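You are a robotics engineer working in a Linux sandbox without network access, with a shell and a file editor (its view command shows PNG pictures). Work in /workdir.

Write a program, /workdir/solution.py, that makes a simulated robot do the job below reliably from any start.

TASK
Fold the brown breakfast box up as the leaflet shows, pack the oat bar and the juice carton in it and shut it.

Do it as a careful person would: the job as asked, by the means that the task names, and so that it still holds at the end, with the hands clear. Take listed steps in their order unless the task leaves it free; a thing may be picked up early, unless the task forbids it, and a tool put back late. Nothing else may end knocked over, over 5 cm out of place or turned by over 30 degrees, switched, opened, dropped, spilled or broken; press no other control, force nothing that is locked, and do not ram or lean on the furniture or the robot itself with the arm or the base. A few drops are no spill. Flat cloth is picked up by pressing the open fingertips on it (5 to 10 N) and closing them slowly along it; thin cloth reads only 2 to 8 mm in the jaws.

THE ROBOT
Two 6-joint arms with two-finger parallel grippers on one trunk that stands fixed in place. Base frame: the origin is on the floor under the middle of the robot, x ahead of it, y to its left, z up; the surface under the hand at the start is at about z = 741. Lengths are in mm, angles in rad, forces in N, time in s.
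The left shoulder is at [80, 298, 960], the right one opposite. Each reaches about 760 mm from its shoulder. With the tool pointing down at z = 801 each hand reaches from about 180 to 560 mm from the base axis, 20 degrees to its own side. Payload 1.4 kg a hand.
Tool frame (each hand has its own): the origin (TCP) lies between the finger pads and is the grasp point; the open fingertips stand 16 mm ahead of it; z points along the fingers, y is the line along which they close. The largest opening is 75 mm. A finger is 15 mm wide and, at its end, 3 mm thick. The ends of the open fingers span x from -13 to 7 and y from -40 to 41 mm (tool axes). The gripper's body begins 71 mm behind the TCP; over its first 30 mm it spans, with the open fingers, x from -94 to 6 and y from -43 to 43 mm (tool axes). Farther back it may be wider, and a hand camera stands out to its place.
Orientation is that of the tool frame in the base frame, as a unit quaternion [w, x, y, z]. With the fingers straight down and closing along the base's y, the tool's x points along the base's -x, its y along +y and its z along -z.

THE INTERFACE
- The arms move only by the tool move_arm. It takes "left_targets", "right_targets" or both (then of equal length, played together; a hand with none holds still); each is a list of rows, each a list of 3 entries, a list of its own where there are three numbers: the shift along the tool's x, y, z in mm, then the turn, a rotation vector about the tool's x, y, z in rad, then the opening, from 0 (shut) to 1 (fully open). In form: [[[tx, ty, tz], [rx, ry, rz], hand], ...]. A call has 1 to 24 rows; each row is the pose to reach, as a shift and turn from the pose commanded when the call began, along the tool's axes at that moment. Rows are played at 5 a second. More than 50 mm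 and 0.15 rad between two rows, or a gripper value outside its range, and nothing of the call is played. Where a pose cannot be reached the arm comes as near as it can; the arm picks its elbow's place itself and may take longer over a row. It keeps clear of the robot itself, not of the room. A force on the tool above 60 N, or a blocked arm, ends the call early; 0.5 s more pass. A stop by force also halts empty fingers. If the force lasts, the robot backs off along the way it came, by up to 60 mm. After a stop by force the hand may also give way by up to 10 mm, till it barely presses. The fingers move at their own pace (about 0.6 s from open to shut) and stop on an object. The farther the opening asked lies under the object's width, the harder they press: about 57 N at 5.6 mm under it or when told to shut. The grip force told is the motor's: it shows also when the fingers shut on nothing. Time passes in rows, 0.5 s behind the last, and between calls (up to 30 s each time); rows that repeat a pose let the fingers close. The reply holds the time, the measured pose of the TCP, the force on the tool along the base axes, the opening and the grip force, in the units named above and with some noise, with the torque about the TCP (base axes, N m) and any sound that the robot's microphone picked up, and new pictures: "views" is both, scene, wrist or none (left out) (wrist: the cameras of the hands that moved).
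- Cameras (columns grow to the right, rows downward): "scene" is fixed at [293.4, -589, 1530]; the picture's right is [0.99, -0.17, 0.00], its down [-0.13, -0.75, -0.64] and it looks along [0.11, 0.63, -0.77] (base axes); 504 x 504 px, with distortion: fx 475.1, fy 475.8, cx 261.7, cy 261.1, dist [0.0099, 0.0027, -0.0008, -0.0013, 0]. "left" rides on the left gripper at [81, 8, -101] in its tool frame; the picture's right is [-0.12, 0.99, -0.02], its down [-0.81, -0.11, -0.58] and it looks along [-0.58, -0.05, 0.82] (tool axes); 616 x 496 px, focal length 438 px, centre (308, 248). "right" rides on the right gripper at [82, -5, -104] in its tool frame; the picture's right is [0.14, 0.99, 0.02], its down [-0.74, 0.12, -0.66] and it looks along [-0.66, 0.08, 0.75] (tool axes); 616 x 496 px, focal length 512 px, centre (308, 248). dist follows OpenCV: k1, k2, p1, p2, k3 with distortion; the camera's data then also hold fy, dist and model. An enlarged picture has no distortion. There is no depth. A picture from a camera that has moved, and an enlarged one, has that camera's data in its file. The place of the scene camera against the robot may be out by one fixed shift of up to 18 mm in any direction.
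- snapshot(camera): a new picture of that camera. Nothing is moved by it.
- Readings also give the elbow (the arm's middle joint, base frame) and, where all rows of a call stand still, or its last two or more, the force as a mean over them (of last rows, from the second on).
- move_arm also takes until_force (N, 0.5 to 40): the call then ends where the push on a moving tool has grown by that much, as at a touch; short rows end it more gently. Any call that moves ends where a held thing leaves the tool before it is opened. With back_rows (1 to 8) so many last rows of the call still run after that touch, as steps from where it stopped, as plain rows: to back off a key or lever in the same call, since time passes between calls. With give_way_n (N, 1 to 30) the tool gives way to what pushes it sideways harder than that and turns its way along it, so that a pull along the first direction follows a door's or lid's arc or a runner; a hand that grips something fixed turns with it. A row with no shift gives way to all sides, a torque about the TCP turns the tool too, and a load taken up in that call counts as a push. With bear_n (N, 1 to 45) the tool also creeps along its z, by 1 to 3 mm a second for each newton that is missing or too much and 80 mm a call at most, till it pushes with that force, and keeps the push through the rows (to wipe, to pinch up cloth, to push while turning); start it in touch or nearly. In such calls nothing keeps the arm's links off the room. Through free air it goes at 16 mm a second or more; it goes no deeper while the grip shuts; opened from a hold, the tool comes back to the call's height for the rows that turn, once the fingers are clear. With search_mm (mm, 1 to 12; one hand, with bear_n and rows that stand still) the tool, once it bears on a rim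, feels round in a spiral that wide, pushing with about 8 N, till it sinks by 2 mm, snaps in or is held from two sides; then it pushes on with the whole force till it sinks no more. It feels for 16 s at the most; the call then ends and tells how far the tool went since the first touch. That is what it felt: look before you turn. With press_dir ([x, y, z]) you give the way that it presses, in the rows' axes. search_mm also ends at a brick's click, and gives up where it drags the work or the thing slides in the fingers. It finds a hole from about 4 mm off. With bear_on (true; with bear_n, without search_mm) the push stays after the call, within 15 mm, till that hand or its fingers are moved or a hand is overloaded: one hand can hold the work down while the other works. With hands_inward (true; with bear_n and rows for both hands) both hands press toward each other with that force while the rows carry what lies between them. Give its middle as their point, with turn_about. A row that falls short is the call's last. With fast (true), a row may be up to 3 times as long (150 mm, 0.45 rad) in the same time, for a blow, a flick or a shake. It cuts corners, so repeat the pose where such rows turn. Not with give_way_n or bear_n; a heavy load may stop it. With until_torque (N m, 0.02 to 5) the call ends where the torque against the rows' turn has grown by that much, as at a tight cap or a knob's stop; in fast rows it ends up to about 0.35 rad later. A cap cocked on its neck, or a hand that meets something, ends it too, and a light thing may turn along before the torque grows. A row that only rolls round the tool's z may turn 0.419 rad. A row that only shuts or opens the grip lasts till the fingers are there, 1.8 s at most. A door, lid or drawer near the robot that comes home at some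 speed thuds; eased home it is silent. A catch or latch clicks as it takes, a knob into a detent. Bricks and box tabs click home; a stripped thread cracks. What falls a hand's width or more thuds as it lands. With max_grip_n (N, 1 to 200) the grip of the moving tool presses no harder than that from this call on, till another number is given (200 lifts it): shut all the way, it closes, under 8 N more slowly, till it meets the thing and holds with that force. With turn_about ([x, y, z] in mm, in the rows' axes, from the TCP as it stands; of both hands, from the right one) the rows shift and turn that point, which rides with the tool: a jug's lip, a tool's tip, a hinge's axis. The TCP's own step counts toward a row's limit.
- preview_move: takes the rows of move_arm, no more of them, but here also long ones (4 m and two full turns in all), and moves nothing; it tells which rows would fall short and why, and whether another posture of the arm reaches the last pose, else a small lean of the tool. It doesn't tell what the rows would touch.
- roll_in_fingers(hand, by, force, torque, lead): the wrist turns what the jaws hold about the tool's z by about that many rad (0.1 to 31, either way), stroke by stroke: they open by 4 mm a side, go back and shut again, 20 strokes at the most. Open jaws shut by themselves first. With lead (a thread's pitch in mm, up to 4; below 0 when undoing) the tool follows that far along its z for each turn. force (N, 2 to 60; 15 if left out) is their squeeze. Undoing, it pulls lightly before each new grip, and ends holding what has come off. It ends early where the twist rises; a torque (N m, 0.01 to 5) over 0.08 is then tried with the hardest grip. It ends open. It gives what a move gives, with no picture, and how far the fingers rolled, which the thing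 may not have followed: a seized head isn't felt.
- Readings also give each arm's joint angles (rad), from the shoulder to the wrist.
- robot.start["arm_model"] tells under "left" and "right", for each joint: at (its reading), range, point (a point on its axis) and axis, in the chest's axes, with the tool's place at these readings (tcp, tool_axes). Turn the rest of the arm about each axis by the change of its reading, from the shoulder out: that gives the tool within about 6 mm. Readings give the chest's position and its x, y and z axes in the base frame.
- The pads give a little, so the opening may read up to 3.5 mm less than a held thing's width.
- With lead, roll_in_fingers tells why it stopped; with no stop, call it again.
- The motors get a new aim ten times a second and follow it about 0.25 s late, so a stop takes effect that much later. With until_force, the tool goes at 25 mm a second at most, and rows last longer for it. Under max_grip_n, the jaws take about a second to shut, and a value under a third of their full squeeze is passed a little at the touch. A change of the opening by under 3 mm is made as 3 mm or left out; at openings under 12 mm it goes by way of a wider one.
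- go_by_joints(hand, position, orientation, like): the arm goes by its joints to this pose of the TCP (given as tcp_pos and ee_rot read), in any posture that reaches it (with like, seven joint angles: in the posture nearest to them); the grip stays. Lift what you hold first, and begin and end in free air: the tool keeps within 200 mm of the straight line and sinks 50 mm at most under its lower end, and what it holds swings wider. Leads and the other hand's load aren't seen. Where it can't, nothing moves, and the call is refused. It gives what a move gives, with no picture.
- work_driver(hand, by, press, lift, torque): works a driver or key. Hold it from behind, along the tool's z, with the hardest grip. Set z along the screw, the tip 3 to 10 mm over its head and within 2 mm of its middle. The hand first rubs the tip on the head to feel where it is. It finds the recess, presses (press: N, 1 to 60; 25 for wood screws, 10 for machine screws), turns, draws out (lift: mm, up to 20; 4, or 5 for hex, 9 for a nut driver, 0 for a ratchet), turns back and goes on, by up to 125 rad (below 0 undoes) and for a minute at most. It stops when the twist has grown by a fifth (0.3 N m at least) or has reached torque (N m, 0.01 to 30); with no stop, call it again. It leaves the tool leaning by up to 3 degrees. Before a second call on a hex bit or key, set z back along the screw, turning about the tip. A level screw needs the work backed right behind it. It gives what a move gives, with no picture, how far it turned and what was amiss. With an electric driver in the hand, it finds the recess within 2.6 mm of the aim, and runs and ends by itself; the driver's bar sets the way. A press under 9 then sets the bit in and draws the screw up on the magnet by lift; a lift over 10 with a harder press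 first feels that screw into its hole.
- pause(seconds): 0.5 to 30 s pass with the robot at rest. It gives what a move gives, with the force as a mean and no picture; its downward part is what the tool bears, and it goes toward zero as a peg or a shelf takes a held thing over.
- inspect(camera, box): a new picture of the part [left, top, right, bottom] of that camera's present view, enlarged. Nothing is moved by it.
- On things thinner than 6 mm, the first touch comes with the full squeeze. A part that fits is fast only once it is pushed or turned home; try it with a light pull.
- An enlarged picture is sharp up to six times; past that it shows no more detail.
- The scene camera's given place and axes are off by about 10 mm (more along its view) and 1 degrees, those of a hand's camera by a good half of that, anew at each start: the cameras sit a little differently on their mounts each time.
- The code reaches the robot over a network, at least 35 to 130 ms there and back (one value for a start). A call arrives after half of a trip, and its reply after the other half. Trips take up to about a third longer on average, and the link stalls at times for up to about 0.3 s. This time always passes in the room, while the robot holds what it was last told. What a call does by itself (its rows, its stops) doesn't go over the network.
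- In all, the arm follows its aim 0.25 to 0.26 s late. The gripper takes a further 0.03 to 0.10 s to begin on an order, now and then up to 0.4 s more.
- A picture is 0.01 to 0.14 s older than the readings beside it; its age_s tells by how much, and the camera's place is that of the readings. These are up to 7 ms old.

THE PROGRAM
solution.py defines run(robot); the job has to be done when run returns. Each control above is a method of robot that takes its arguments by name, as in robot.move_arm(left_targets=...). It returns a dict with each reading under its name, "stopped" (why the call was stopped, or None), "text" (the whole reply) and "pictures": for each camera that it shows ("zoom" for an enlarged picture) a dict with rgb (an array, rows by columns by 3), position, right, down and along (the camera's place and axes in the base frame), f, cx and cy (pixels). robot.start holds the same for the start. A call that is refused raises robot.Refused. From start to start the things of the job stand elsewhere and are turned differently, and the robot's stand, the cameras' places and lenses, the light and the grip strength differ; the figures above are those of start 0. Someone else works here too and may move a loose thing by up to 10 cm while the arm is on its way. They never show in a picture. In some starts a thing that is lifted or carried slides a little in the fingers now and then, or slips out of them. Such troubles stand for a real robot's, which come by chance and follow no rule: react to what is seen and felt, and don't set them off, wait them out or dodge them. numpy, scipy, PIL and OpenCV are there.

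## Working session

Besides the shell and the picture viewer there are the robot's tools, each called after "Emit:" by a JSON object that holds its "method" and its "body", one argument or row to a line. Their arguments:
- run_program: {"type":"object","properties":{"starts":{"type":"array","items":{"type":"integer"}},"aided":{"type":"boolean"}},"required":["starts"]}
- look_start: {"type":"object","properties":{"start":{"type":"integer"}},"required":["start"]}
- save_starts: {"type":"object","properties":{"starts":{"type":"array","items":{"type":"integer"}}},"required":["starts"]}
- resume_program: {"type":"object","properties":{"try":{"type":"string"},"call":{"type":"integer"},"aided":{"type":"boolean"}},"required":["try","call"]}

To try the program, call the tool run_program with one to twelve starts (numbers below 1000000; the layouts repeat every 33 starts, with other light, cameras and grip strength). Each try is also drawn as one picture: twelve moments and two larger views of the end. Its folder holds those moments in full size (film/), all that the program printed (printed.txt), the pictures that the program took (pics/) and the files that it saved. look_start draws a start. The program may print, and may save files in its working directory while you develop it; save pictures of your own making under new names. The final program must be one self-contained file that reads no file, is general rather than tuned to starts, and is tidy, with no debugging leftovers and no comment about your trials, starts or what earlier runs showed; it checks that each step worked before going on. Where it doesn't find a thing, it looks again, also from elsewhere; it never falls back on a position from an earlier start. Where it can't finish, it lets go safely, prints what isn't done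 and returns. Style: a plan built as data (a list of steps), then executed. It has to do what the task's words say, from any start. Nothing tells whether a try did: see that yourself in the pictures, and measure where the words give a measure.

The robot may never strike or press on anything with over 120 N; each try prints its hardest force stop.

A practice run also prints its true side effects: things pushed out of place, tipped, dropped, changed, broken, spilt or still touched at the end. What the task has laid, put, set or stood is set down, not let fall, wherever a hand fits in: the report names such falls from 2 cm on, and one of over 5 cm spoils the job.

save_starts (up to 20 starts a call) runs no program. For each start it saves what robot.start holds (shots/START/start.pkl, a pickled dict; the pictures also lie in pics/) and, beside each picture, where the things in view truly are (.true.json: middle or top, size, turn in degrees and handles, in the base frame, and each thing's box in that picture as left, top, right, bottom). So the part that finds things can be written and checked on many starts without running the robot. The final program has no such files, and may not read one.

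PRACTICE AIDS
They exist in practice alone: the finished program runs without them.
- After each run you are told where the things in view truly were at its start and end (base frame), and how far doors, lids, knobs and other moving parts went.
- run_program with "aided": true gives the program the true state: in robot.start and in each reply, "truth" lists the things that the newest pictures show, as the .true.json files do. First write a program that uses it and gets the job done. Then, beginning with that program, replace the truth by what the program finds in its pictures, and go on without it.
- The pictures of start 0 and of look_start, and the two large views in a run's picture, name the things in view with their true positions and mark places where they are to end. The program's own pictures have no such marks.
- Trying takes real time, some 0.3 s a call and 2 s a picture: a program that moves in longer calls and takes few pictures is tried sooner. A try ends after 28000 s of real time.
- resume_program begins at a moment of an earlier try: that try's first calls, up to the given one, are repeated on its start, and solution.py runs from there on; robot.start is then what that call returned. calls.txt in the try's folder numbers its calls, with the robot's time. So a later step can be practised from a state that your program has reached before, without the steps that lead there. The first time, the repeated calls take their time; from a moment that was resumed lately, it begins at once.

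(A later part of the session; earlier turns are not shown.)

```bash
cd /workdir && cat src/a_geom.py src/b_box.py src/c_arm.py
```

```text
"""Folds the breakfast box, packs the oat bar and the juice carton in it and shuts it.

Lengths are in mm, forces in N, joint angles in rad and all other angles in degrees. Poses are
4 x 4 matrices. The box frame has its origin on the table under the middle of the box's floor,
X toward its right wall, Y toward its lid and Z up. `side` is +1 for right and -1 for left.
"""
import copy
import itertools
import re
from collections import namedtuple
from contextlib import suppress

import cv2
import numpy as np
from numpy.linalg import inv, norm
from scipy.optimize import least_squares, nnls
from scipy.spatial.transform import Rotation


class Trouble(Exception):
    """A step cannot be carried out as planned."""


class Slip(Trouble):
    """What was between the fingers has left them."""


# ---------------------------------------------------------------------------------- geometry

def sin(degrees):
    return np.sin(np.radians(degrees))


def cos(degrees):
    return np.cos(np.radians(degrees))


def wrap(degrees, period=360):
    return (degrees + period / 2) % period - period / 2


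def unit(vectors):
    return vectors / (norm(vectors, axis=-1, keepdims=True) + 1e-12)


def shift(x=0., y=0., z=0.):
    pose = np.eye(4)
    pose[:3, 3] = x, y, z
    return pose


def spin(axis, radians):
    """Turns about the x, y or z axis (0, 1, 2), one for each angle given."""
    pose = np.empty(np.shape(radians) + (4, 4))
    pose[...] = np.eye(4)
    i, j = (axis + 1) % 3, (axis + 2) % 3
    pose[..., i, i] = pose[..., j, j] = np.cos(radians)
    pose[..., j, i] = np.sin(radians)
    pose[..., i, j] = -pose[..., j, i]
    return pose


def rx(degrees):
    return spin(0, np.radians(degrees))


def ry(degrees):
    return spin(1, np.radians(degrees))


def rz(degrees):
    return spin(2, np.radians(degrees))


def turn(vector):
    pose = np.eye(4)
    pose[:3, :3] = cv2.Rodrigues(np.array(vector, float))[0]
    return pose


def about(point, rotation):
    return shift(*point) @ rotation @ inv(shift(*point))


def rotvec(pose):
    return Rotation.from_matrix(pose[:3, :3]).as_rotvec()


def heading(pose):
    return np.degrees(np.arctan2(pose[1, 0], pose[0, 0]))


def apply(pose, points):
    return np.asarray(points, float) @ pose[:3, :3].T + pose[:3, 3]


def blend(start, end, share):
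    pose = start @ turn(share * rotvec(inv(start) @ end))
    pose[:3, 3] += share * (end[:3, 3] - start[:3, 3])
    return pose


def apart(first, second):
    """The distance (mm) and the turn (degrees) between two poses."""
    return norm(first[:3, 3] - second[:3, 3]), np.degrees(norm(rotvec(inv(first) @ second)))


X, Y, Z = np.eye(3)
BASE = np.eye(4)
DOWN = np.diag([-1., 1, -1, 1])


def aim(camera_side, lean_toward=0, lean=0):
    """A hand pointing down with its camera toward one bearing, its wrist leaning toward another."""
    return rz(lean_toward) @ ry(lean) @ rz(camera_side + 180 - lean_toward) @ DOWN


def mirrored(side, pose):
    """A right hand's pose in the box frame, or for the left side its mirror image."""
    return np.diag([side, 1, 1, 1]) @ pose @ np.diag([1, side, 1, 1])


Block = namedtuple("Block", "pose half")


# ----------------------------------------------------------------------------------- the box

THICK = 3.
NAMES = {1: "right", -1: "left"}
Panel = namedtuple("Panel", "parent outward hinge outline")


def rectangle(x0, x1, y0, y1):
    return np.array([(x0, y0), (x1, y0), (x1, y1), (x0, y1)], float)


def die_cut():
    """The panels of the flat blank, each after the one that it hangs on."""
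    def symmetric(half):
        return half + [(-x, y) for x, y in half[::-1]]

    front = symmetric([(105, -66.5), (105, -135.3), (10.8, -135.3), (9.4, -130), (4.5, -125.2)])
    flap = symmetric([(92.3, 265.3), (92.3, 306), (90.8, 314), (86, 322), (78.5, 326.7), (69.5, 328.4)])
    ear = np.array([(105, 70), (163, 70), (167, 73.8), (167, 117.5), (142, 130.6), (105, 133.2)])
    inner = [(184.1, 63.3), (250.3, 60.6), (250.3, 48.6), (253.3, 46), (253.3, 24), (250.3, 21.7)]
    inner = np.array(inner + [(x, -y) for x, y in inner[::-1]])
    wing = np.array([(97, 138.6), (107, 139.8), (116.5, 144.2), (125, 150.5), (137, 163.3),
                     (148.5, 179), (156.8, 194), (156.8, 237.3), (97, 259)])
    rows = [("floor", None, (0, 0), 0, rectangle(-108.3, 108.3, -66.5, 66.5)),
            ("front wall", "floor", (0, -1), 66.5, front),
            ("back wall", "floor", (0, 1), 66.5, rectangle(-105, 105, 66.5, 135.8)),
            ("lid", "back wall", (0, 1), 135.8, rectangle(-97, 97, 135.8, 265.3)),
            ("flap", "lid", (0, 1), 265.3, flap)]
    for side, name in NAMES.items():
        out, flip = (side, 0), (side, 1)
        rows += [(f"{name} front ear", "front wall", out, 105, ear * (side, -1)),
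                 (f"{name} back ear", "back wall", out, 105, ear * flip),
                 (f"{name} outer wall", "floor", out, 108.3, rectangle(108.3, 177.4, -67.8, 67.8) * flip),
                 (f"{name} wall top", f"{name} outer wall", out, 177.4, rectangle(177.4, 184.1, -63.6, 63.6) * flip),
                 (f"{name} inner wall", f"{name} wall top", out, 184.1, inner * flip),
                 (f"{name} wing", "lid", out, 96.8, wing * flip)]
    panels = {}
    for name, parent, outward, hinge, outline in rows:
        outline = np.array(outline, float)
        anticlockwise = cv2.contourArea(outline.astype("f"), True) > 0
        panels[name] = Panel(parent, np.array([*outward, 0.]), hinge, outline if anticlockwise else outline[::-1])
    return panels


PANELS = die_cut()
CREASES = list(PANELS)[1:]


def crease(name):
    """A point on a panel's crease and the axis that it folds about, in the flat blank."""
    outward = PANELS[name].outward
    return outward * PANELS[name].hinge + (0, 0, THICK / 2), np.array([outward[1], -outward[0], 0])


def folded(angles):
    """For each panel, the pose that takes it from the flat blank to its folded place."""
    poses = {"floor": np.eye(4)}
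    for name in CREASES:
        poses[name] = poses[PANELS[name].parent]
        if angles.get(name):
            point, axis = crease(name)
            fold = turn(axis * np.radians(angles[name]))
            fold[:3, 3] = point - fold[:3, :3] @ point
            poses[name] = poses[name] @ fold
    return poses


def swung(name, *angles):
    """The same for one panel, given the angles of the creases from the floor out to it."""
    return folded(dict(zip([other for other in CREASES if hangs_on(name, other)], angles)))[name]


def hangs_on(name, other):
    return name is not None and (name == other or hangs_on(PANELS[name].parent, other))


class Box:
    """Where the box is believed to be, and how far each crease is believed to be folded."""

    def __init__(self, pose, angles=None):
        self.pose = pose
        self.angles = {**dict.fromkeys(CREASES, 0.), **(angles or {})}

    def panels(self):
        return {name: self.pose @ pose for name, pose in folded(self.angles).items()}

    def blocks(self):
        blocks = []
        for name, pose in self.panels().items():
            low, high = PANELS[name].outline.min(0), PANELS[name].outline.max(0)
            blocks.append(Block(pose @ shift(*(low + high) / 2, THICK / 2), np.r_[(high - low) / 2, THICK / 2]))
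        return blocks


# ---------------------------------------------------------------------------------- the arms

FULL = 75.
TIP = shift(0.5, 0, 14)
TOOL = shift(-44, 0, -166.3) @ DOWN
LOWEST = np.array([-2.583, -1.536, .035, -1.536, .035, -2.059])
HIGHEST = np.array([3.019, 2.059, 3.054, 1.536, 3.107, 2.059])
STIFFNESS = np.array([80, 80, 80, 10, 10, 10.])               # N m per rad
FRICTION = np.array([6, 7.6, 6.8, 20, 19, 20]) / 1e3          # rad that a moving joint trails
LOAD_FRICTION = np.array([0, 2.15, 2.15, 10, 12, 0]) / 1e3    # the same, per N m of load
FLEX = np.array([1, 1.2, 0, 6, 6, 6]) / 1e3                   # rad per N m that the motor doesn't read
PLAY = np.array([2.8, 2.8, 2.8, 6.5, 6.5, 6.5]) / 1e3         # rad of backlash to either side
MASSES = [(1, (0, 0, 132), 1.5), (2, (122, 0, 50), 1.), (3, (0, 0, -50), .5), (4, (0, 0, -35), .4),
          (5, (0, 0, -75), .7)]
SLACK = .15
TRUNK = Block(shift(58, 0, 830), np.array([100, 360, 45]))

# Balls that cover an arm: link, x, y, z, radius, and which way the ball moves as the jaws open.
BALLS = np.array(
    [(1, 0, 0, z, 44, 0) for z in (130, 200, 264)]
    + [(2, x, 0, 60, r, 0) for x, r in ((30, 36), (80, 35), (125, 35), (165, 35), (205, 42), (248, 48))]
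    + [(3, 44, 0, -36, 37, 0), (3, 71, 0, -76, 38, 0), (4, 5, 0, 0, 37, 0)]
    + [(6, -43, 0, -145, 33, 0), (6, -44, 0, -110, 32, 0)]
    + [(6, x, y, -86, 15, 0) for x in (-82, -45, -8) for y in (-30, 30)]
    + [(6, x, 0, z, r, 0) for x, z, r in ((25, -108, 9), (45, -110, 8), (65, -114, 8), (90, -118, 17))]
    + [(6, x, y * jaw, z, r, jaw) for jaw in (-1, 1) for x, y, z, r in
       ((0, 1, 9, 5), (-3, 2, -5, 6), (-10, 4, -22, 10), (-3, 10, -52, 12), (-40, 8, -50, 12), (-82, 12, -65, 10))],
    float)


class Arm:
    """Kinematics of one arm, its calibration, and what it was last told."""

    def __init__(self, side, reply):
        self.side, self.name = side, NAMES[side]
        self.shoulder = np.array([60, -300 * side, 960.])
        self.joints = [(shift(*self.shoulder), 2, side, 0), (shift(20), 1, 1, 0), (shift(z=264), 1, 1, np.pi / 2),
                       (shift(245, 0, 60), 1, 1, np.pi / 2), (shift(z=-74), 0, -side, np.pi / 2),
                       (np.eye(4), 2, -side, 0)]
        self.set_errors(np.zeros(23))
        self.friction, self.sag = np.ones(6), np.zeros(6)
        self.read(reply)
        self.command, self.wanted = self.q.copy(), self.q.copy()
        self.motion, self.trim, self.wrench = np.zeros(6), np.zeros(6), np.zeros(6)
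        self.goal, self.opening = self.tip(), FULL
        self.in_step = False

    def set_errors(self, errors):
        """Takes the errors of the shoulder's place, the camera's mount, the joints' zeros, flex and play."""
        self.errors = errors
        self.base = shift(*errors[3:6]) @ about(self.shoulder, turn((errors[:3] + (0, -16, 0)) / 1e3))
        self.mount = shift(*errors[9:12]) @ turn(errors[6:9] / 1e3)
        self.zeros = errors[12:18] / 1e3
        self.flex = FLEX + np.r_[0, errors[[18, 19, 20, 20, 20]]] / 1e3
        self.play = PLAY + np.repeat(errors[21:], 3) / 1e3

    def read(self, reply):
        pose = shift(*reply[f"{self.name}_tcp_pos"])
        pose[:3, :3] = Rotation.from_quat(np.roll(reply[f"{self.name}_ee_rot"], -1)).as_matrix()
        q = self.inverse(pose)
        self.q = np.delete(reply[f"{self.name}_joint angles"], 2) if q is None else q
        self.width = reply[f"{self.name}_opening"]

    def frames(self, q):
        """The poses of the six links and the tool, for one set of joint angles or many."""
        pose, frames = np.eye(4), []
        for (offset, axis, sign, zero), angle in zip(self.joints, np.transpose(q)):
            pose = pose @ offset @ spin(axis, sign * (angle - zero))
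            frames.append(pose)
        return np.stack(frames + [pose @ TOOL], -3)

    def tool(self, q):
        return self.frames(q)[-1]

    def inverse(self, tool):
        wrist = tool @ inv(TOOL)
        x, y, z = wrist[:3, 3] - self.shoulder
        bearing = np.arctan2(y, x)
        rest = spin(2, -bearing) @ wrist
        pitch, roll = np.arctan2(rest[0, 2], rest[2, 2]), np.arctan2(rest[1, 0], rest[1, 1])
        out, up = np.hypot(x, y) - 20 + 74 * np.sin(pitch), z + 74 * np.cos(pitch)
        upper, fore = 264, np.hypot(245, 60)
        bend = (out ** 2 + up ** 2 - upper ** 2 - fore ** 2) / (2 * upper * fore)
        if abs(bend) > 1:
            return None
        lift = np.arctan2(out, up) - np.arctan2(fore * np.sqrt(1 - bend ** 2), upper + fore * bend)
        elbow = np.arccos(bend) + np.arctan2(60, 245)
        return np.array([self.side * bearing, lift, elbow, pitch + np.pi - lift - elbow,
                         np.pi / 2 + self.side * np.arcsin(np.clip(rest[1, 2], -1, 1)), -self.side * roll])

    def statics(self, q):
        """The torques of gravity on the joints, and the Jacobian (m, rad) of the fingertips."""
        frames = self.frames(q)
        axes = np.array([sign * frame[:3, axis] for (_, axis, sign, _), frame in zip(self.joints, frames)])
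        origins, gravity = frames[:6, :3, 3], np.zeros(6)
        for link, centre, mass in MASSES:
            lever = apply(frames[link], centre) - origins
            gravity[:link + 1] += (9.81e-3 * mass * (lever[:, 0] * axes[:, 1] - lever[:, 1] * axes[:, 0]))[:link + 1]
        return gravity, np.hstack([np.cross(axes, (frames[6] @ TIP)[:3, 3] - origins) / 1e3, axes]).T

    def true_joints(self, q, motion=0, wrench=np.zeros(6)):
        gravity, jacobian = self.statics(q)
        load = gravity - jacobian.T @ wrench
        return q + self.zeros + self.flex * load + self.play * np.clip(load / .25 - motion, -1, 1)

    def tip(self):
        """Where the middle between the fingertips truly is."""
        return self.base @ self.tool(self.true_joints(self.q, self.motion, self.wrench)) @ TIP

    def solve(self, tip, slack=0.):
        """The joint readings that put the fingertips at a pose, or None if it is out of reach.

        A wrist joint at its end may leave the hand's turn short by `slack` rad.
        """
        exact = self.inverse(inv(self.base) @ tip @ inv(TIP))
        if exact is None:
            return None
        exact = 2 * exact - self.true_joints(exact)
        q = exact.clip(LOWEST + .07, HIGHEST - .07)
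        if (abs(q - exact) > np.repeat((0, slack), 3)).any():
            return None
        for _ in range(2 * int((q != exact).any())):
            lack = ((self.tool(exact) - self.tool(q)) @ TIP)[:3, 3]
            q[:3] += np.linalg.solve(self.statics(q)[1][:3, :3], lack / 1e3)
        return q

    def order(self, q, wrench):
        """The command that brings the soft joints to q while the hand exerts a wrench."""
        self.motion = np.clip(self.motion + (q - self.wanted) / .002, -1, 1)
        self.wanted, self.wrench = q, wrench
        gravity, jacobian = self.statics(q)
        torque = jacobian.T @ wrench
        lead = self.motion * self.friction * (FRICTION + LOAD_FRICTION * abs(gravity - torque))
        lead += self.true_joints(q) - self.true_joints(q, self.motion, wrench)
        return np.clip(q + lead + (torque - self.sag * gravity) / STIFFNESS + self.trim, LOWEST + .04, HIGHEST - .04)

    def lack(self):
        """What the joints still lack of the posture that is wanted."""
        return self.true_joints(self.wanted) - self.true_joints(self.q, self.motion, self.wrench)

    def halt(self):
        """Drops what was wanted, so that the next move begins where the hand is."""
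        self.wanted, self.goal, self.wrench, self.trim = self.q, self.tip(), np.zeros(6), np.zeros(6)

    def off_goal(self):
        return apart(self.tip(), self.goal)[0]

    def insist(self, share=.7):
        """Makes the next commands lead by more, where something holds the hand back."""
        self.trim = np.clip(self.trim + share * self.lack(), -.12, .12)

    def relax(self):
        self.trim = np.zeros(6)

    def learn_lag(self, views):
        """Learns each joint's friction and sag from how far it lagged its command in some views."""
        lags = np.array([view.command - view.q for view in views])
        gravity = np.array([self.statics(view.q)[0] for view in views])
        rubs = np.array([view.motion for view in views]) * (FRICTION + LOAD_FRICTION * abs(gravity))
        for joint, noise in enumerate(FRICTION / 3):
            causes = np.c_[rubs[:, joint], -gravity[:, joint] / STIFFNESS[joint]] / noise
            rows, values = np.vstack([causes, np.diag([3, 25])]), np.r_[lags[:, joint] / noise, 3, 0]
            self.friction[joint], self.sag[joint] = np.linalg.lstsq(rows, values, rcond=None)[0]

    def balls(self, q, opening):
        local = np.c_[BALLS[:, 1:4], np.ones(len(BALLS))]
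        local[:, 1] += BALLS[:, 5] * opening / 2
        frames = self.base @ self.frames(q + self.zeros)
        return np.einsum("...kij,kj->...ki", frames[..., BALLS[:, 0].astype(int), :3, :], local)


class Router:
    """Finds a way through free air for one arm, by its joints."""

    def __init__(self, arm, other, blocks, opening):
        self.arm, self.opening = arm, opening
        self.other = other.balls(other.q, other.opening)
        self.to_block = inv(np.array([block.pose for block in [TRUNK] + blocks]))[:, :3]
        self.half = np.array([block.half for block in [TRUNK] + blocks])

    def gaps(self, q):
        """For each posture, the gap to each block and to the other arm."""
        balls, radii = self.arm.balls(q, self.opening), BALLS[:, 4]
        local = np.einsum("bij,nkj->nkbi", self.to_block[..., :3], balls[:, 6:]) + self.to_block[..., 3]
        blocks = (norm(np.maximum(abs(local) - self.half, 0), axis=-1) - radii[6:, None]).min(1)
        other = (norm(balls[:, :, None] - self.other, axis=-1) - radii[:, None] - radii).min((1, 2))
        return np.c_[blocks, other - 18]

    def length(self, start, end):
        return norm(self.arm.balls(start, 0) - self.arm.balls(end, 0), axis=-1).max(-1)

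    def route(self, start, end):
        """The postures to pass, ending with `end`. Near its ends the way may be as tight as they are."""
        ends = np.array([start, end])
        at_ends = self.gaps(ends) - 2

        def free(first, second, margin):
            q = np.linspace(first, second, int(self.length(first, second) / 14) + 3)
            allowed = [gap + .25 * self.length(q, posture)[:, None] for posture, gap in zip(ends, at_ends)]
            return (self.gaps(q) >= np.minimum(np.minimum(*allowed), margin)).all()

        if free(start, end, 22):
            return [end]
        random = np.random.default_rng(0)
        detours = [(out, -up, fold * up, 0, 0, 0) for out in (.25, 0, -.25, -.5) for up in (.05, .3, .6) for fold in (0, 1)]
        detours += list(random.normal(size=(30, 6)) * random.uniform(.1, .45, (30, 1)))
        vias = (np.linspace(start, end, 5)[:, None] + detours).reshape(-1, 6)
        vias = vias.clip(LOWEST + (1, .9, .45, .5, .25, .15), HIGHEST - (1, .3, .4, .1, .25, .15))
        vias = vias[self.gaps(vias).min(1) > 22]
        vias = vias[np.argsort(self.length(vias, start) + self.length(vias, end))]
        for margin in (22, 10):
            after, before = [], []
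            for via in vias:
                from_start, to_end = free(start, via, margin), free(via, end, margin)
                if from_start and to_end:
                    return [via, end]
                after += [via] * int(from_start)
                before += [via] * int(to_end)
            for first, second in itertools.product(after[:45:3], before[:45:3]):
                if free(first, second, margin):
                    return [first, second, end]
        raise Trouble(f"the {self.arm.name} arm finds no free way")


# A waypoint: the fingertips' pose, the opening, and the force and moment (N m) to exert there.
# A pose or an opening that is left out stays as it is.
At = namedtuple("At", "pose opening force moment", defaults=(None, None, (0, 0, 0), (0, 0, 0)))


class Rig:
    """Moves the arms along true poses, making up for their soft joints."""

    def __init__(self, robot):
        self.robot = robot
        self.arms = {side: Arm(side, robot.start) for side in NAMES}
        self.clicks = 0

    def call(self, control, **arguments):
        try:
            reply = getattr(self.robot, control)(**arguments)
        except self.robot.Refused as refusal:
            raise Trouble(f"{control} was refused: {refusal}") from refusal
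        if "left_tcp_pos" in reply:
            for arm in self.arms.values():
                arm.read(reply)
        self.clicks += sum(line.count("click") for line in reply["text"].splitlines() if line.startswith("heard"))
        return reply

    def play(self, rows, **options):
        """Sends {arm: [(joint command, opening), ...]} to the robot.

        The robot also stops where card merely slides off a finger. The rows then go on from there.
        """
        stops = 0
        while any(rows.values()):
            targets = {}
            for arm, steps in rows.items():
                start = inv(arm.tool(arm.command))
                moves = [(start @ arm.tool(q), opening) for q, opening in steps[:24]]
                targets[f"{arm.name}_targets"] = [[move[:3, 3].tolist(), rotvec(move).tolist(), opening / FULL]
                                                  for move, opening in moves]
            reply = self.call("move_arm", **targets, **options)
            reason = reply["stopped"] or "out of reach" in reply["text"] and "a pose was out of reach"
            if not reason:
                for arm, steps in rows.items():
                    arm.command = steps[:24][-1][0]
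                rows = {arm: steps[24:] for arm, steps in rows.items()}
                continue
            slid, stops = re.search(r"row (\d+).*held thing", reason), stops + 1
            first, count = int(slid[1]) - 1 if slid else 0, max(map(len, rows.values()))
            rows = {arm: rows.get(arm, [(arm.command, arm.opening)] * count)[first:] for arm in self.arms.values()}
            for arm in rows:
                arm.command, arm.in_step = arm.q, False  # after a stop both arms hold where they are
            lost = any(f"{arm.name} hand" in reason and steps[0][1] == 0 and not 1.3 < arm.width < 11
                       for arm, steps in rows.items())
            if not slid or lost or stops > 8:
                for arm in rows:
                    arm.halt()
                raise (Slip if slid else Trouble)(reason)
            lead_in = {arm: [] for arm in rows}
            self.extend(lead_in, {arm: steps[0][0] for arm, steps in rows.items()})
            rows = {arm: [(q, steps[0][1]) for q, _ in lead_in[arm]] + steps for arm, steps in rows.items()}

    @staticmethod
    def extend(rows, commands):
        """Adds one command for each arm to the rows, in as many rows as the robot needs for it."""
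        last = {arm: rows[arm][-1][0] if rows[arm] else arm.command for arm in rows}
        steps = np.array([apart(arm.tool(last[arm]), arm.tool(commands[arm])) for arm in rows])
        count = int((steps / (46, 8)).max()) + 1
        for arm in rows:
            rows[arm] += [(q, arm.opening) for q in np.linspace(last[arm], commands[arm], count + 1)[1:]]

    def move(self, paths, frame, speed=150, dwell=0, **options):
        """Takes arms together along straight lines through their waypoints, given in a frame."""
        rows = {arm: [] for arm in paths}
        for index in range(max(map(len, paths.values()))):
            legs, seconds = {}, 0
            for arm, path in paths.items():
                point = path[min(index, len(path) - 1)]
                point = point if isinstance(point, At) else At(point)
                goal = arm.goal if point.pose is None else frame @ point.pose
                wrench = np.r_[frame[:3, :3] @ point.force, frame[:3, :3] @ point.moment]
                arm.opening = arm.opening if point.opening is None else float(point.opening)
                legs[arm] = arm.goal, goal, arm.wrench, wrench
                distance, angle = apart(arm.goal, goal)
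                seconds = max(seconds, distance / speed, angle / 35, norm((wrench - arm.wrench)[:3]) / 20)
            for share in np.linspace(0, 1, max(1, int(np.ceil(5 * seconds - .01))) + 1)[1:]:
                commands = {}
                for arm, (start, goal, before, after) in legs.items():
                    arm.goal = blend(start, goal, share)
                    q = arm.solve(arm.goal, SLACK)
                    if q is None:
                        raise Trouble(f"the {arm.name} arm cannot reach {arm.goal[:3, 3].round()}")
                    commands[arm] = arm.order(q, before + share * (after - before))
                self.extend(rows, commands)
        self.play({arm: steps + steps[-1:] * dwell for arm, steps in rows.items()}, **options)

    def resume_step(self, arm):
        """Gives an arm in free air an absolute command, so that the relative ones add up again."""
        tool = arm.tool(arm.command)
        self.call("go_by_joints", hand=arm.name, position=tool[:3, 3].tolist(),
                  orientation=np.roll(Rotation.from_matrix(tool[:3, :3]).as_quat(), 1).tolist(),
                  like=np.insert(arm.command, 2, 0).tolist())
        arm.in_step = True

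    def travel(self, arm, tip, blocks, opening=None):
        """Takes an arm through free air to a pose, round the blocks and the other arm."""
        end = arm.solve(tip, SLACK)
        if end is None:
            raise Trouble(f"the {arm.name} arm cannot reach {tip[:3, 3].round()}")
        opening = arm.opening if opening is None else float(opening)
        router = Router(arm, self.arms[-arm.side], blocks, max(opening, arm.opening))
        route = router.route(arm.wanted, end)
        if not arm.in_step:
            self.resume_step(arm)
        rows, arm.opening, arm.goal, arm.trim = {arm: []}, opening, tip, np.zeros(6)
        for via in route:
            start = arm.wanted
            count = int(max(router.length(start, via) / 26, norm(via - start) / .1)) + 3
            for share in (1 - cos(np.linspace(0, 180, count)[1:])) / 2:
                self.extend(rows, {arm: arm.order(start + share * (via - start), np.zeros(6))})
        self.play({arm: rows[arm] + rows[arm][-1:]})

    def settle(self, arm):
        """Works off what a hand still lacks of its goal."""
        for _ in range(2):
            error = arm.lack()
            if arm.off_goal() < .8:
                return
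            off = abs(error) > np.array([1, 1, 1, 2, 2, 6]) * 1.2e-3
            onward = np.sign(error) * arm.motion > .9
            arm.motion = np.where(off, np.sign(error), arm.motion)
            fresh = np.where(onward, arm.command + error, arm.order(arm.wanted, arm.wrench))
            rows = {arm: []}
            self.extend(rows, {arm: np.where(off, fresh, arm.command)})
            self.play({arm: rows[arm] + rows[arm][-1:]})
```

```bash
cd /workdir && cat src/d_see.py src/e_items.py
```

```text
# ------------------------------------------------------------------------------------ seeing

CARD_WARMTH = .42  # log(red / blue) of the card against the grey table
# Cross-sections of a finger and of the gripper's body: z, least x, thickness.
FINGER_SECTIONS = [(17, -6, 3.5), (-1, -10, 7), (-21, -23, 14), (-51, -66, 26), (-71, -94, 28)]


def camera_pose(picture):
    pose = shift(*picture["position"])
    pose[:3, :3] = Rotation.from_matrix(np.transpose([picture[k] for k in ("right", "down", "along")])).as_matrix()
    return pose


def sample(image, pixels):
    pixels = pixels.astype("f")
    return cv2.remap(image, pixels[..., 0], pixels[..., 1], cv2.INTER_LINEAR, borderValue=np.nan)


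class Camera:
    """A hand's camera: its place on the tool, and the colour that it gives to grey things."""

    def __init__(self, arm, picture):
        self.arm, self.white = arm, np.ones(3, "f")
        self.on_tool = inv(arm.tool(arm.q)) @ camera_pose(picture)

    def pose(self, view):
        arm = self.arm
        return arm.base @ arm.tool(arm.true_joints(view.q, view.motion, view.wrench)) @ self.on_tool @ arm.mount

    def tip_to_see(self, point, orientation, distance):
        """The fingertips' pose that shows a point just above the fingers."""
        camera = orientation @ inv(TIP) @ self.on_tool
        return shift(*(point - apply(camera, unit(np.array([0, -.2, 1])) * distance))) @ orientation

    def learn_white(self, views):
        """Takes the table's colour for grey, or the fingers' where the table is burnt out."""
        table = np.vstack([view.raw[::4, ::4][~view.hidden[::4, ::4]] for view in views])
        warmth = np.log(table[:, 0] / table[:, 2])
        table = table[abs(warmth - np.percentile(warmth, 20)) < .08]
        if np.mean(table.max(1) > 250) > .8:
            table = np.vstack([view.raw[view.hidden][::16] for view in views])
        self.white = np.median(table[table.max(1) <= 250], 0)


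class View:
    """One picture of a hand's camera, with the pixels marked that the robot itself hides."""

    def __init__(self, camera, picture, other):
        arm = camera.arm
        q = arm.inverse(camera_pose(picture) @ inv(camera.on_tool))
        self.camera, self.q = camera, arm.q if q is None else q
        self.command, self.motion, self.wrench = arm.command, arm.motion, arm.wrench
        self.pose = camera.pose(self)
        self.focal, self.centre = picture["f"], np.array([picture["cx"], picture["cy"]]) - .5
        self.raw = cv2.GaussianBlur(picture["rgb"].astype("f"), (0, 0), .7) + 1
        hidden = np.zeros(self.raw.shape[:2], "uint8")
        tool = self.pose @ inv(camera.on_tool @ arm.mount)
        hulls = [list(itertools.product((-94, 12), (-60, 60), (-68, -85)))]
        for jaw, pair in itertools.product((1, -1), zip(FINGER_SECTIONS, FINGER_SECTIONS[1:])):
            hulls.append([(x, jaw * (arm.width / 2 + y), z) for z, back, thick in pair
                          for x in (back, 7) for y in (-1, thick)])
        for hull in hulls:
            pixels = self.project(apply(tool, hull))[0].clip(-5000, 5000)
            cv2.fillConvexPoly(hidden, cv2.convexHull(pixels.astype("int32")), 1)
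        for pixel, depth, radius in zip(*self.project(other.balls(other.q, other.width)), BALLS[:, 4]):
            if depth > radius and abs(pixel).max() < 2000:
                cv2.circle(hidden, pixel.astype(int), int(1.15 * radius * self.focal / depth), 1, -1)
        self.hidden = cv2.dilate(hidden, np.ones((13, 13))) > 0

    def moved(self, change):
        view = copy.copy(self)
        view.pose = self.pose @ change
        return view

    def project(self, points):
        local = (points - self.pose[:3, 3]) @ self.pose[:3, :3]
        return local[..., :2] / np.maximum(local[..., 2:], 1) * self.focal + self.centre, local[..., 2]

    def rays(self, pixels):
        return np.c_[(pixels - self.centre) / self.focal, np.ones(len(pixels))] @ self.pose[:3, :3].T

    def on_level(self, pixels, height):
        rays = self.rays(pixels)
        return self.pose[:3, 3] + rays * ((height - self.pose[2, 3]) / np.minimum(rays[:, 2:], -.01))

    def card(self):
        """For each pixel 1 where it shows card, 0 where it doesn't, and NaN where it is hidden."""
        red, green, blue = cv2.split(self.raw / self.camera.white)
        warmth = np.log(red / blue)
        card = (warmth / CARD_WARMTH - .5) * 1.6 + .5
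        burnt = (self.raw[..., 0] > 251) * np.minimum((253 - self.raw[..., 2]) / 16, warmth / .07)
        card = np.maximum(card, burnt).clip(0, 1) * (red > .95 * green).astype("f")
        card[self.hidden | (self.raw.max(-1) < 14)] = np.nan
        return card

    def darkness(self):
        """How much darker each pixel is than the ground around it, as on slots and cut edges."""
        grey = cv2.GaussianBlur(self.raw[..., 1], (0, 0), .8)
        dark = 1 - grey / cv2.morphologyEx(grey, cv2.MORPH_CLOSE, np.ones((17, 17)))
        dark[self.hidden] = np.nan
        return dark


def blank_map():
    """The shape of the flat blank, at two cells a millimetre."""
    cells = np.zeros((1400, 1400), "uint8")
    for panel in PANELS.values():
        cv2.fillPoly(cells, [np.round((panel.outline + 350) * 32).astype("int32")], 1, shift=4)
    return cells > 0


def on_blank(points):
    cells = np.round((points + 350) * 2).astype(int)
    return BLANK[cells[:, 1], cells[:, 0]]


def rim_samples(step=3.5):
    """Points along all panels' edges: the panel's number, the point, and the outward direction."""
    rows = []
    for number, panel in enumerate(PANELS.values()):
        for start, end in zip(panel.outline, np.roll(panel.outline, -1, 0)):
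            count, (x, y) = int(norm(end - start) / step), unit(end - start)
            rows += [(number, *(start + (end - start) * (k + .5) / count), 0, y, -x, 0) for k in range(count)]
    rows = np.array(rows)
    return rows[:, 0].astype(int), rows[:, 1:4], rows[:, 4:]


BLANK = blank_map()
RIM_PANEL, RIM_POINT, RIM_OUTWARD = rim_samples()
FLUTED = (abs(RIM_OUTWARD[:, 1]) > .8) & ~on_blank(RIM_POINT + 1.2 * RIM_OUTWARD)  # cut edges with dark flutes
SLOT_POINT = np.array([(x, y * s, THICK - .5) for x in (-101.5, 101.5) for s in (-1, 1) for y in range(25, 47, 3)])
MOVES_WITH = np.array([[hangs_on(name, other) for other in CREASES] for name in PANELS])


def ray_lengths(panels, origin, rays):
    """How far each ray runs till it meets each of the panels; infinite where it misses."""
    lengths = np.full((len(rays), len(panels)), np.inf)
    for column, (name, pose) in enumerate(panels.items()):
        start, way = (origin - pose[:3, 3]) @ pose[:3, :3], rays @ pose[:3, :3] + 1e-12
        outline = PANELS[name].outline
        low, high = (np.r_[outline.min(0), 0] - start) / way, (np.r_[outline.max(0), THICK] - start) / way
        near, far = np.minimum(low, high).T, np.maximum(low, high).T
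        enter, leave = np.maximum(np.maximum(*near[:2]), near[2]), np.minimum(np.minimum(*far[:2]), far[2])
        through = np.flatnonzero((enter < leave) & (enter > 0))
        hit = through[on_blank(start + way[through] * (enter + leave)[through, None] / 2)]
        lengths[hit, column] = enter[hit]
    return lengths


def find_flat(views, guess, reach, turns):
    """Lays the blank's shape over the views seen from above. Gives its best pose near a guess."""
    cell, half = 5, 350
    axis = np.arange(-half - reach, half + reach + 1, cell)
    ground = apply(guess, np.dstack([*np.meshgrid(axis, axis), np.full((len(axis),) * 2, THICK)]))
    votes = np.array([sample(view.card(), view.project(ground)[0]) - .5 for view in views])
    votes = np.nansum(votes, 0) / np.maximum(np.isfinite(votes).sum(0), 1)
    shape = cv2.resize(BLANK.astype("f"), (141, 141), interpolation=cv2.INTER_AREA)
    found = []
    for angle in turns:
        turned = cv2.warpAffine(shape, cv2.getRotationMatrix2D((70, 70), -float(angle), 1), (141, 141))
        _, score, _, place = cv2.minMaxLoc(cv2.matchTemplate(votes.astype("f"), turned, cv2.TM_CCORR))
        found.append((2 * score / shape.sum(), angle, place))
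    score, angle, place = max(found)
    return guess @ shift(*(np.array(place) * cell - reach)) @ rz(angle), score


class Fit:
    """Fits the folding box to the card's outline, its fluted edges and the floor's slots in some views.

    `loose` holds how far the box's pose may be off (x, y, z in mm, then turns in degrees), and
    `creases` the same for those creases that may have moved.
    """

    OFFSETS = np.arange(-44., 45)
    VIEW_ERRORS = (.6, .6, .6, .2, .2, .2, .4)  # a camera's shift and turn, and the outline's bias

    def __init__(self, box, views, loose, creases=None, idle=1.):
        self.start, self.views = box, views
        self.cues = [(view.card(), view.darkness()) for view in views]
        spread = np.r_[loose, [(creases or {}).get(name, idle) for name in CREASES], self.VIEW_ERRORS * len(views)]
        self.change, self.covariance = np.zeros(len(spread)), np.zeros((len(spread),) * 2)
        for share in (1, .7, .45, .3, .18, .1, .05, .02, 0, 0):
            self.step(spread, self.covariance + np.diag(share * spread) ** 2)
        self.box = self.moved_box()

    def moved_box(self):
        angles = {name: self.start.angles[name] + change for name, change in zip(CREASES, self.change[6:])}
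        return Box(self.start.pose @ shift(*self.change[:3]) @ turn(np.radians(self.change[3:6])), angles)

    def step(self, spread, doubt):
        box = self.moved_box()
        found = [self.match(box, number, doubt) for number in range(len(self.views))]
        slopes, misses, scales, self.panel = (np.concatenate(column) for column in zip(*found))
        self.agrees = abs(misses) < 2.5 * np.minimum(scales, 1.5)
        seen = np.isfinite(misses)
        slopes, misses, scales, update = slopes[seen], misses[seen], scales[seen], np.zeros(len(spread))
        for tighten in (1.5, .8, .5):
            left = (misses - slopes @ update) / np.maximum(scales * tighten, .7)
            weighted = slopes.T / (1 + left ** 2) / (2.5 * scales) ** 2
            self.covariance = inv(weighted @ slopes + np.diag(spread ** -2))
            update = self.covariance @ (weighted @ misses - self.change / spread ** 2)
        self.change += update

    @staticmethod
    def landmarks(panels, eye):
        """Points on the box's edges and slots: their places, directions and panels, and which are for the outline."""
        poses = np.array(list(panels.values()))[RIM_PANEL]
        points = np.einsum("nij,nj->ni", poses[:, :3, :3], RIM_POINT) + poses[:, :3, 3]
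        outward, up = np.einsum("nij,nj->ni", poses[:, :3, :3], RIM_OUTWARD), poses[:, :3, 2]
        above, outside = ((unit(eye - points) * axis).sum(1, keepdims=True) for axis in (up, outward))
        along, fluted = np.cross(up, outward) * np.sign(above), FLUTED & (outside[:, 0] > .4)
        panel = np.r_[RIM_PANEL, RIM_PANEL[fluted], np.zeros(len(SLOT_POINT), int)]
        return (np.vstack([points + THICK * up * (above * outside < 0), (points + THICK / 2 * up)[fluted],
                           apply(panels["floor"], SLOT_POINT)]),
                np.vstack([along, along[fluted], 0 * SLOT_POINT + panels["floor"][:3, 1]]),
                panel, np.arange(len(panel)) < len(RIM_PANEL))

    def match(self, box, number, doubt):
        """Seeks each landmark across its own direction in one view."""
        view, panels = self.views[number], box.panels()
        own = slice(22 + 7 * number, 29 + 7 * number)
        error = self.change[own]
        view = view.moved(shift(*error[:3]) @ turn(np.radians(error[3:6])))
        eye = view.pose[:3, 3]
        points, along, panel, rim = self.landmarks(panels, eye)
        pixels, depth = view.project(points)
        along = view.project(points + along)[0] - pixels
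        across = unit(along) @ [[0, 1], [-1, 0]]
        shown = np.flatnonzero((depth > 40) & (abs(pixels - view.centre) < view.centre - 4).all(1))
        beside = ray_lengths(panels, eye, view.rays((pixels + 2 * across * rim[:, None])[shown])).min(1)
        beyond = ray_lengths(panels, eye, view.rays((pixels + 7 * across)[shown])).min(1)
        shown = shown[np.where(rim[shown], np.isinf(np.minimum(beside, beyond)), beside > depth[shown] - 4)]
        points, pixels, depth, along, across, panel, rim = (
            values[shown] for values in (points, pixels, depth, along, across, panel, rim))
        if not len(shown):
            return np.zeros((0, len(doubt))), depth, depth, panel

        pull = np.c_[across * view.focal, -(across * (pixels - view.centre)).sum(1)] / depth[:, None]
        pull = pull @ view.pose[:3, :3].T
        slopes = np.zeros((len(points), len(doubt)))
        slopes[:, :6] = self.pose_slopes(box.pose, points, pull)
        slopes[:, own] = np.c_[-self.pose_slopes(view.pose, points, pull), rim]
        for column, name in enumerate(CREASES):
            point, axis = crease(name)
            twist = np.cross(points - apply(panels[name], point), pull) @ panels[name][:3, :3] @ axis
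            slopes[:, 6 + column] = np.radians(twist) * MOVES_WITH[panel, column]
        scales = np.sqrt((slopes @ doubt * slopes).sum(1) + .5 + (.25 * view.focal / depth) ** 2)

        lines = pixels[:, None] + across[:, None] * (self.OFFSETS + (error[6] - .4) * rim[:, None])[..., None]
        card, dark = self.cues[number]
        card, dark = sample(card, lines), np.max([sample(dark, lines + k * along[:, None]) for k in (-2.4, 0, 2.4)], 0)
        width = len(self.OFFSETS) - 6
        edge = sum(card[:, 3 - k:][:, :width] - card[:, 3 + k:][:, :width] for k in (1, 2, 3)) / 3
        line = sum(dark[:, k:][:, :width] * weight for k, weight in enumerate((1, 2, 3, 4, 3, 2, 1))) / 9
        answer, offsets = np.where(rim[:, None], edge, line), self.OFFSETS[3:-3]
        clear = np.isfinite(answer[:, width // 2])
        answer = np.nan_to_num(answer, nan=9)
        before, here, after = answer[:, :-2], answer[:, 1:-1], answer[:, 2:]
        reach = abs(offsets[1:-1]) / (2.5 * scales[:, None] + 2)
        merit = ((here >= before) & (here > after) & (here > .4) & (here < 9) & (reach < 1)) * (here - .3 * reach)
        rows, best = np.arange(len(points)), merit.argmax(1)
        before, here, after = before[rows, best], here[rows, best], after[rows, best]
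        misses = offsets[1 + best] + (after - before) / np.maximum(4 * here - 2 * before - 2 * after, 1e-3)
        misses[merit[rows, best] <= 0] = np.nan
        keep = clear | np.isfinite(misses)
        return slopes[keep], misses[keep], scales[keep], panel[keep]

    @staticmethod
    def pose_slopes(pose, points, pull):
        return np.c_[pull @ pose[:3, :3], np.radians(np.cross(points - pose[:3, 3], pull) @ pose[:3, :3])]

    def support(self, name="floor"):
        """The share of the landmarks in sight, on a panel and on all that hang on it, that were found."""
        chosen = np.array([hangs_on(panel, name) for panel in PANELS])[self.panel]
        return self.agrees[chosen].sum() / max(chosen.sum(), 8)

    def doubt(self, name):
        return np.sqrt(np.diag(self.covariance)[6 + CREASES.index(name)])


class Calibration:
    """Finds the arms' errors and the flat blank's place from many views of the blank."""

    SPREAD = np.r_[[6] * 3, 12, 4, 4, [10] * 3, 4, 4, 9, [15] * 3, [45] * 3, .7, 1.2, 3, 1, 2]

    def __init__(self, cameras, guess):
        self.cameras, self.guess, self.place = cameras, guess, guess
        self.sightings, self.values = [], np.zeros(50)

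    def add(self, view):
        """Fits the blank in a view and, if it fits, solves anew."""
        view.pose = view.camera.pose(view)
        rough, _ = find_flat([view], self.place, 50, np.arange(-10, 11, 2))
        fit = max((Fit(Box(pose), [view], (10, 10, 15, 4, 4, 3), idle=.01) for pose in (self.place, rough)),
                  key=lambda fit: fit.agrees.sum())
        if fit.support() > .6 and fit.agrees.sum() > 50:
            weight = np.linalg.cholesky(inv(fit.covariance[:6, :6])).T
            self.sightings.append((view, inv(view.pose) @ fit.box.pose, weight))
            self.solve()
        return fit

    def misfits(self, values):
        self.place = self.guess @ shift(*values[:3]) @ rz(values[3])
        for camera, errors in zip(self.cameras, values[4:].reshape(2, -1)):
            camera.arm.set_errors(errors)
        rows = []
        for view, seen, weight in self.sightings:
            error = inv(self.place) @ view.camera.pose(view) @ seen
            rows.append(weight @ np.r_[error[:3, 3], np.degrees(rotvec(error))])
        return np.array(rows)

    def solve(self):
        spread = np.r_[100, 100, 30, 20, self.SPREAD, self.SPREAD]
        rows = self.misfits(self.values)
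        slopes = np.stack([(self.misfits(self.values + .1 * step) - rows) * 10 for step in np.eye(50)], -1)
        weights = np.ones(len(rows))
        for _ in range(6):
            weighted = slopes * weights[:, None, None]
            update = -np.linalg.solve(np.einsum("nki,nkj->ij", weighted, slopes) + np.diag(spread ** -2.),
                                      np.einsum("nki,nk->i", weighted, rows) + self.values / spread ** 2)
            weights = 1 / (1 + (norm(rows + slopes @ update, axis=1) / 4) ** 4)
        self.values = self.values + update
        self.misfits(self.values)

    def agreeing(self, camera):
        """How many of a camera's sightings the solution explains."""
        if not self.sightings:
            return 0
        misfits = norm(self.misfits(self.values), axis=1)
        return sum(view.camera is camera and misfit < 5 for (view, _, _), misfit in zip(self.sightings, misfits))


class Cover:
    """Scores a box by how much more card than other things it covers in some views."""

    def __init__(self, views, level):
        pixels = np.mgrid[4:616:10, 4:496:10].reshape(2, -1).T
        self.probes = []
        for view in views:
            vote = view.card()[pixels[:, 1], pixels[:, 0]] - .5
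            on_table = (abs(view.on_level(pixels, level)[:, :2] - (440, 0)) < (220, 460)).all(1)
            vote = np.where(on_table | (vote < 0), vote, vote / 3)
            self.probes.append((view.pose[:3, 3], view.rays(pixels[np.isfinite(vote)]), vote[np.isfinite(vote)]))

    def score(self, box):
        panels = box.panels()
        return sum(vote[np.isfinite(ray_lengths(panels, eye, rays)).any(1)].sum() for eye, rays, vote in self.probes)

    def search(self, box):
        """Slides and turns the box on the table, coarse to fine, till it scores best."""
        def moved(change):
            return Box(box.pose @ shift(*25 * change[:2]) @ rz(6 * change[2]), box.angles)

        best = np.zeros(3)
        for (scale, count), axis in itertools.product(((1, 3), (1, 2), (.5, 2), (.5, 1), (.25, 1)), np.eye(3)):
            best = max((best + step * scale * axis for step in range(-count, count + 1)),
                       key=lambda change: self.score(moved(change)) - .2 * change @ change)
        return moved(best)


FLOOR_TONES = (-1.35, -1.55, -1.77)  # log colour of the box's inside against the grey table


class Item:
    """A thing to pack. Its pose is on the table under its middle, with x along its length."""

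    CORNERS = np.array(list(itertools.product((-.5, .5), (-.5, .5), (0, 1))))
    WAYS = np.c_[cos(np.arange(0, 360, 10)), sin(np.arange(0, 360, 10))]

    def __init__(self, name, size, weight, grip, colour):
        self.name, self.weight, self.grip, self.colour = name, weight, grip, colour
        self.usual = self.size = np.array(size, float)
        self.pose = None

    def block(self):
        return Block(self.pose @ shift(z=self.size[2] / 2), self.size / 2)

    def mask(self, view):
        tones = np.log(view.raw / view.camera.white)
        return (self.colour(*cv2.split(tones)) & ~view.hidden & (view.raw.max(-1) > 25)).astype("uint8")

    def spot(self, view, level):
        """The likeliest patch of this thing's colour on the table: its merit, place and outline."""
        mask, balanced = self.mask(view), view.raw / view.camera.white
        grey = (np.ptp(np.log(balanced), axis=-1) < .17) & (balanced[..., 1] > .4)
        count, labels = cv2.connectedComponents(cv2.dilate(mask, np.ones((45, 45))))
        found = []
        for label in np.flatnonzero(np.bincount(labels[mask > 0], minlength=count) > 150):
            hull = cv2.convexHull(np.argwhere((labels == label) & (mask > 0))[:, ::-1].astype("int32"))[:, 0]
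            ground = view.on_level(hull, level + self.size[2] / 2)
            place, sides, _ = cv2.minAreaRect(ground[:, :2].astype("f"))
            ring = cv2.polylines(np.zeros_like(mask), [hull], True, 1, 30)
            ring = (cv2.fillConvexPoly(ring, hull, 0) > 0) & ~view.hidden
            fill = max(sides) / self.usual[0]
            if 130 < place[0] < 740 and abs(place[1]) < 660 and .3 < fill < 1.9 and grey[ring].mean() > .3:
                found.append((grey[ring].mean() * min(fill, 1), np.array([*place, level]), hull))
        return max(found, key=lambda entry: entry[0], default=None)

    def measure(self, views, level):
        """Fits a brick to the outlines in some views. Gives how well it fits, in mm."""
        spots = [(view, *spot[1:]) for view in views if (spot := self.spot(view, level))]
        if not spots:
            return np.inf
        sights = []
        for view, place, hull in spots:
            edge = cv2.dilate(np.pad(view.hidden[1:-1, 1:-1], 1, constant_values=1).astype("uint8"), np.ones((13, 13)))
            outermost = hull[(hull @ self.WAYS.T).argmax(0)]
            sights.append((view, (outermost * self.WAYS).sum(1), edge[outermost[:, 1], outermost[:, 0]] > 0,
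                           view.project(place)[1] / view.focal))

        def brick(values, shape):
            return shift(*values[:2], level) @ rz(values[2]), shape * (1 + values[[3, 3, 4]] / 100)

        def misfit(values, shape):
            pose, size = brick(values, shape)
            rows = [values[3:] / 2 + (values[3:] / 8) ** 5]
            for view, extent, cut, scale in sights:
                over = ((view.project(apply(pose, self.CORNERS * size))[0] @ self.WAYS.T).max(0) - extent) * scale - .5
                rows.append(np.where(over < 0, over, ~cut * over / (1 + abs(over)) ** .7))
            return np.concatenate(rows)

        fits = [(least_squares(misfit, [*spots[0][1][:2], angle, 0, 0], args=(shape,), max_nfev=30), shape)
                for shape in (self.usual, self.usual[[0, 2, 1]]) for angle in (0, 45, 90, 135)]
        best, shape = min(fits, key=lambda entry: entry[0].cost)
        self.pose, self.size = brick(best.x, shape)
        whole = sum(np.mean(~cut) for _, _, cut, _ in sights)
        return np.sqrt(np.mean(best.fun ** 2)) if whole > .85 else 9.

    def seen_at(self, pose, view, slack):
        """Whether a view shows this thing's colour at a pose, and next to none just beside it."""
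        def count(margin):
            corners = view.project(apply(pose, self.CORNERS * (self.size + (2 * margin, 2 * margin, 2))))[0]
            hull = cv2.convexHull(corners.clip(-5000, 5000).astype("int32"))
            area = cv2.fillConvexPoly(np.zeros_like(mask), hull, 1) & ~view.hidden
            return (mask & area).sum(), area.sum()

        mask = self.mask(view)
        (within, area), (near, _), (around, _) = count(0), count(slack), count(slack + 20)
        return within > .08 * area + 50 and near > .96 * around

    def seen_in(self, box, view):
        """The points within the box's walls, 2 mm apart, where a view shows this thing's colour.

        The light in there is dim and brown, so colours are judged against the floor's.
        """
        grid = np.dstack([*np.mgrid[-98:99:2, -62:63:2], np.full((99, 63), THICK + self.size[2])])
        pixels, depth = view.project(apply(box.pose, grid))
        walls = ray_lengths(box.panels(), view.pose[:3, 3], view.rays(pixels.reshape(-1, 2))).min(1)
        shown = (walls.reshape(depth.shape) > depth) & (sample(view.hidden.astype("f"), pixels) == 0)
        if not shown.any():
            return grid[shown]
        tones = [np.log(sample(channel, pixels)) for channel in cv2.split(view.raw)]
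        shown &= self.colour(*(tone - np.median(tone[shown]) + usual for tone, usual in zip(tones, FLOOR_TONES)))
        return grid[cv2.morphologyEx(shown.astype("uint8"), cv2.MORPH_OPEN, np.ones((3, 3))) > 0]


def breakfast():
    return {"oat bar": Item("oat bar", (111, 38, 18), .4, 6, lambda r, g, b: (g - r > .17) & (g - b > .08)),
            "juice carton": Item("juice carton", (82.5, 48, 31), 1.3, 10,
                                 lambda r, g, b: (r - b > .7) & (r - g > .3) & (r > -1))}
```

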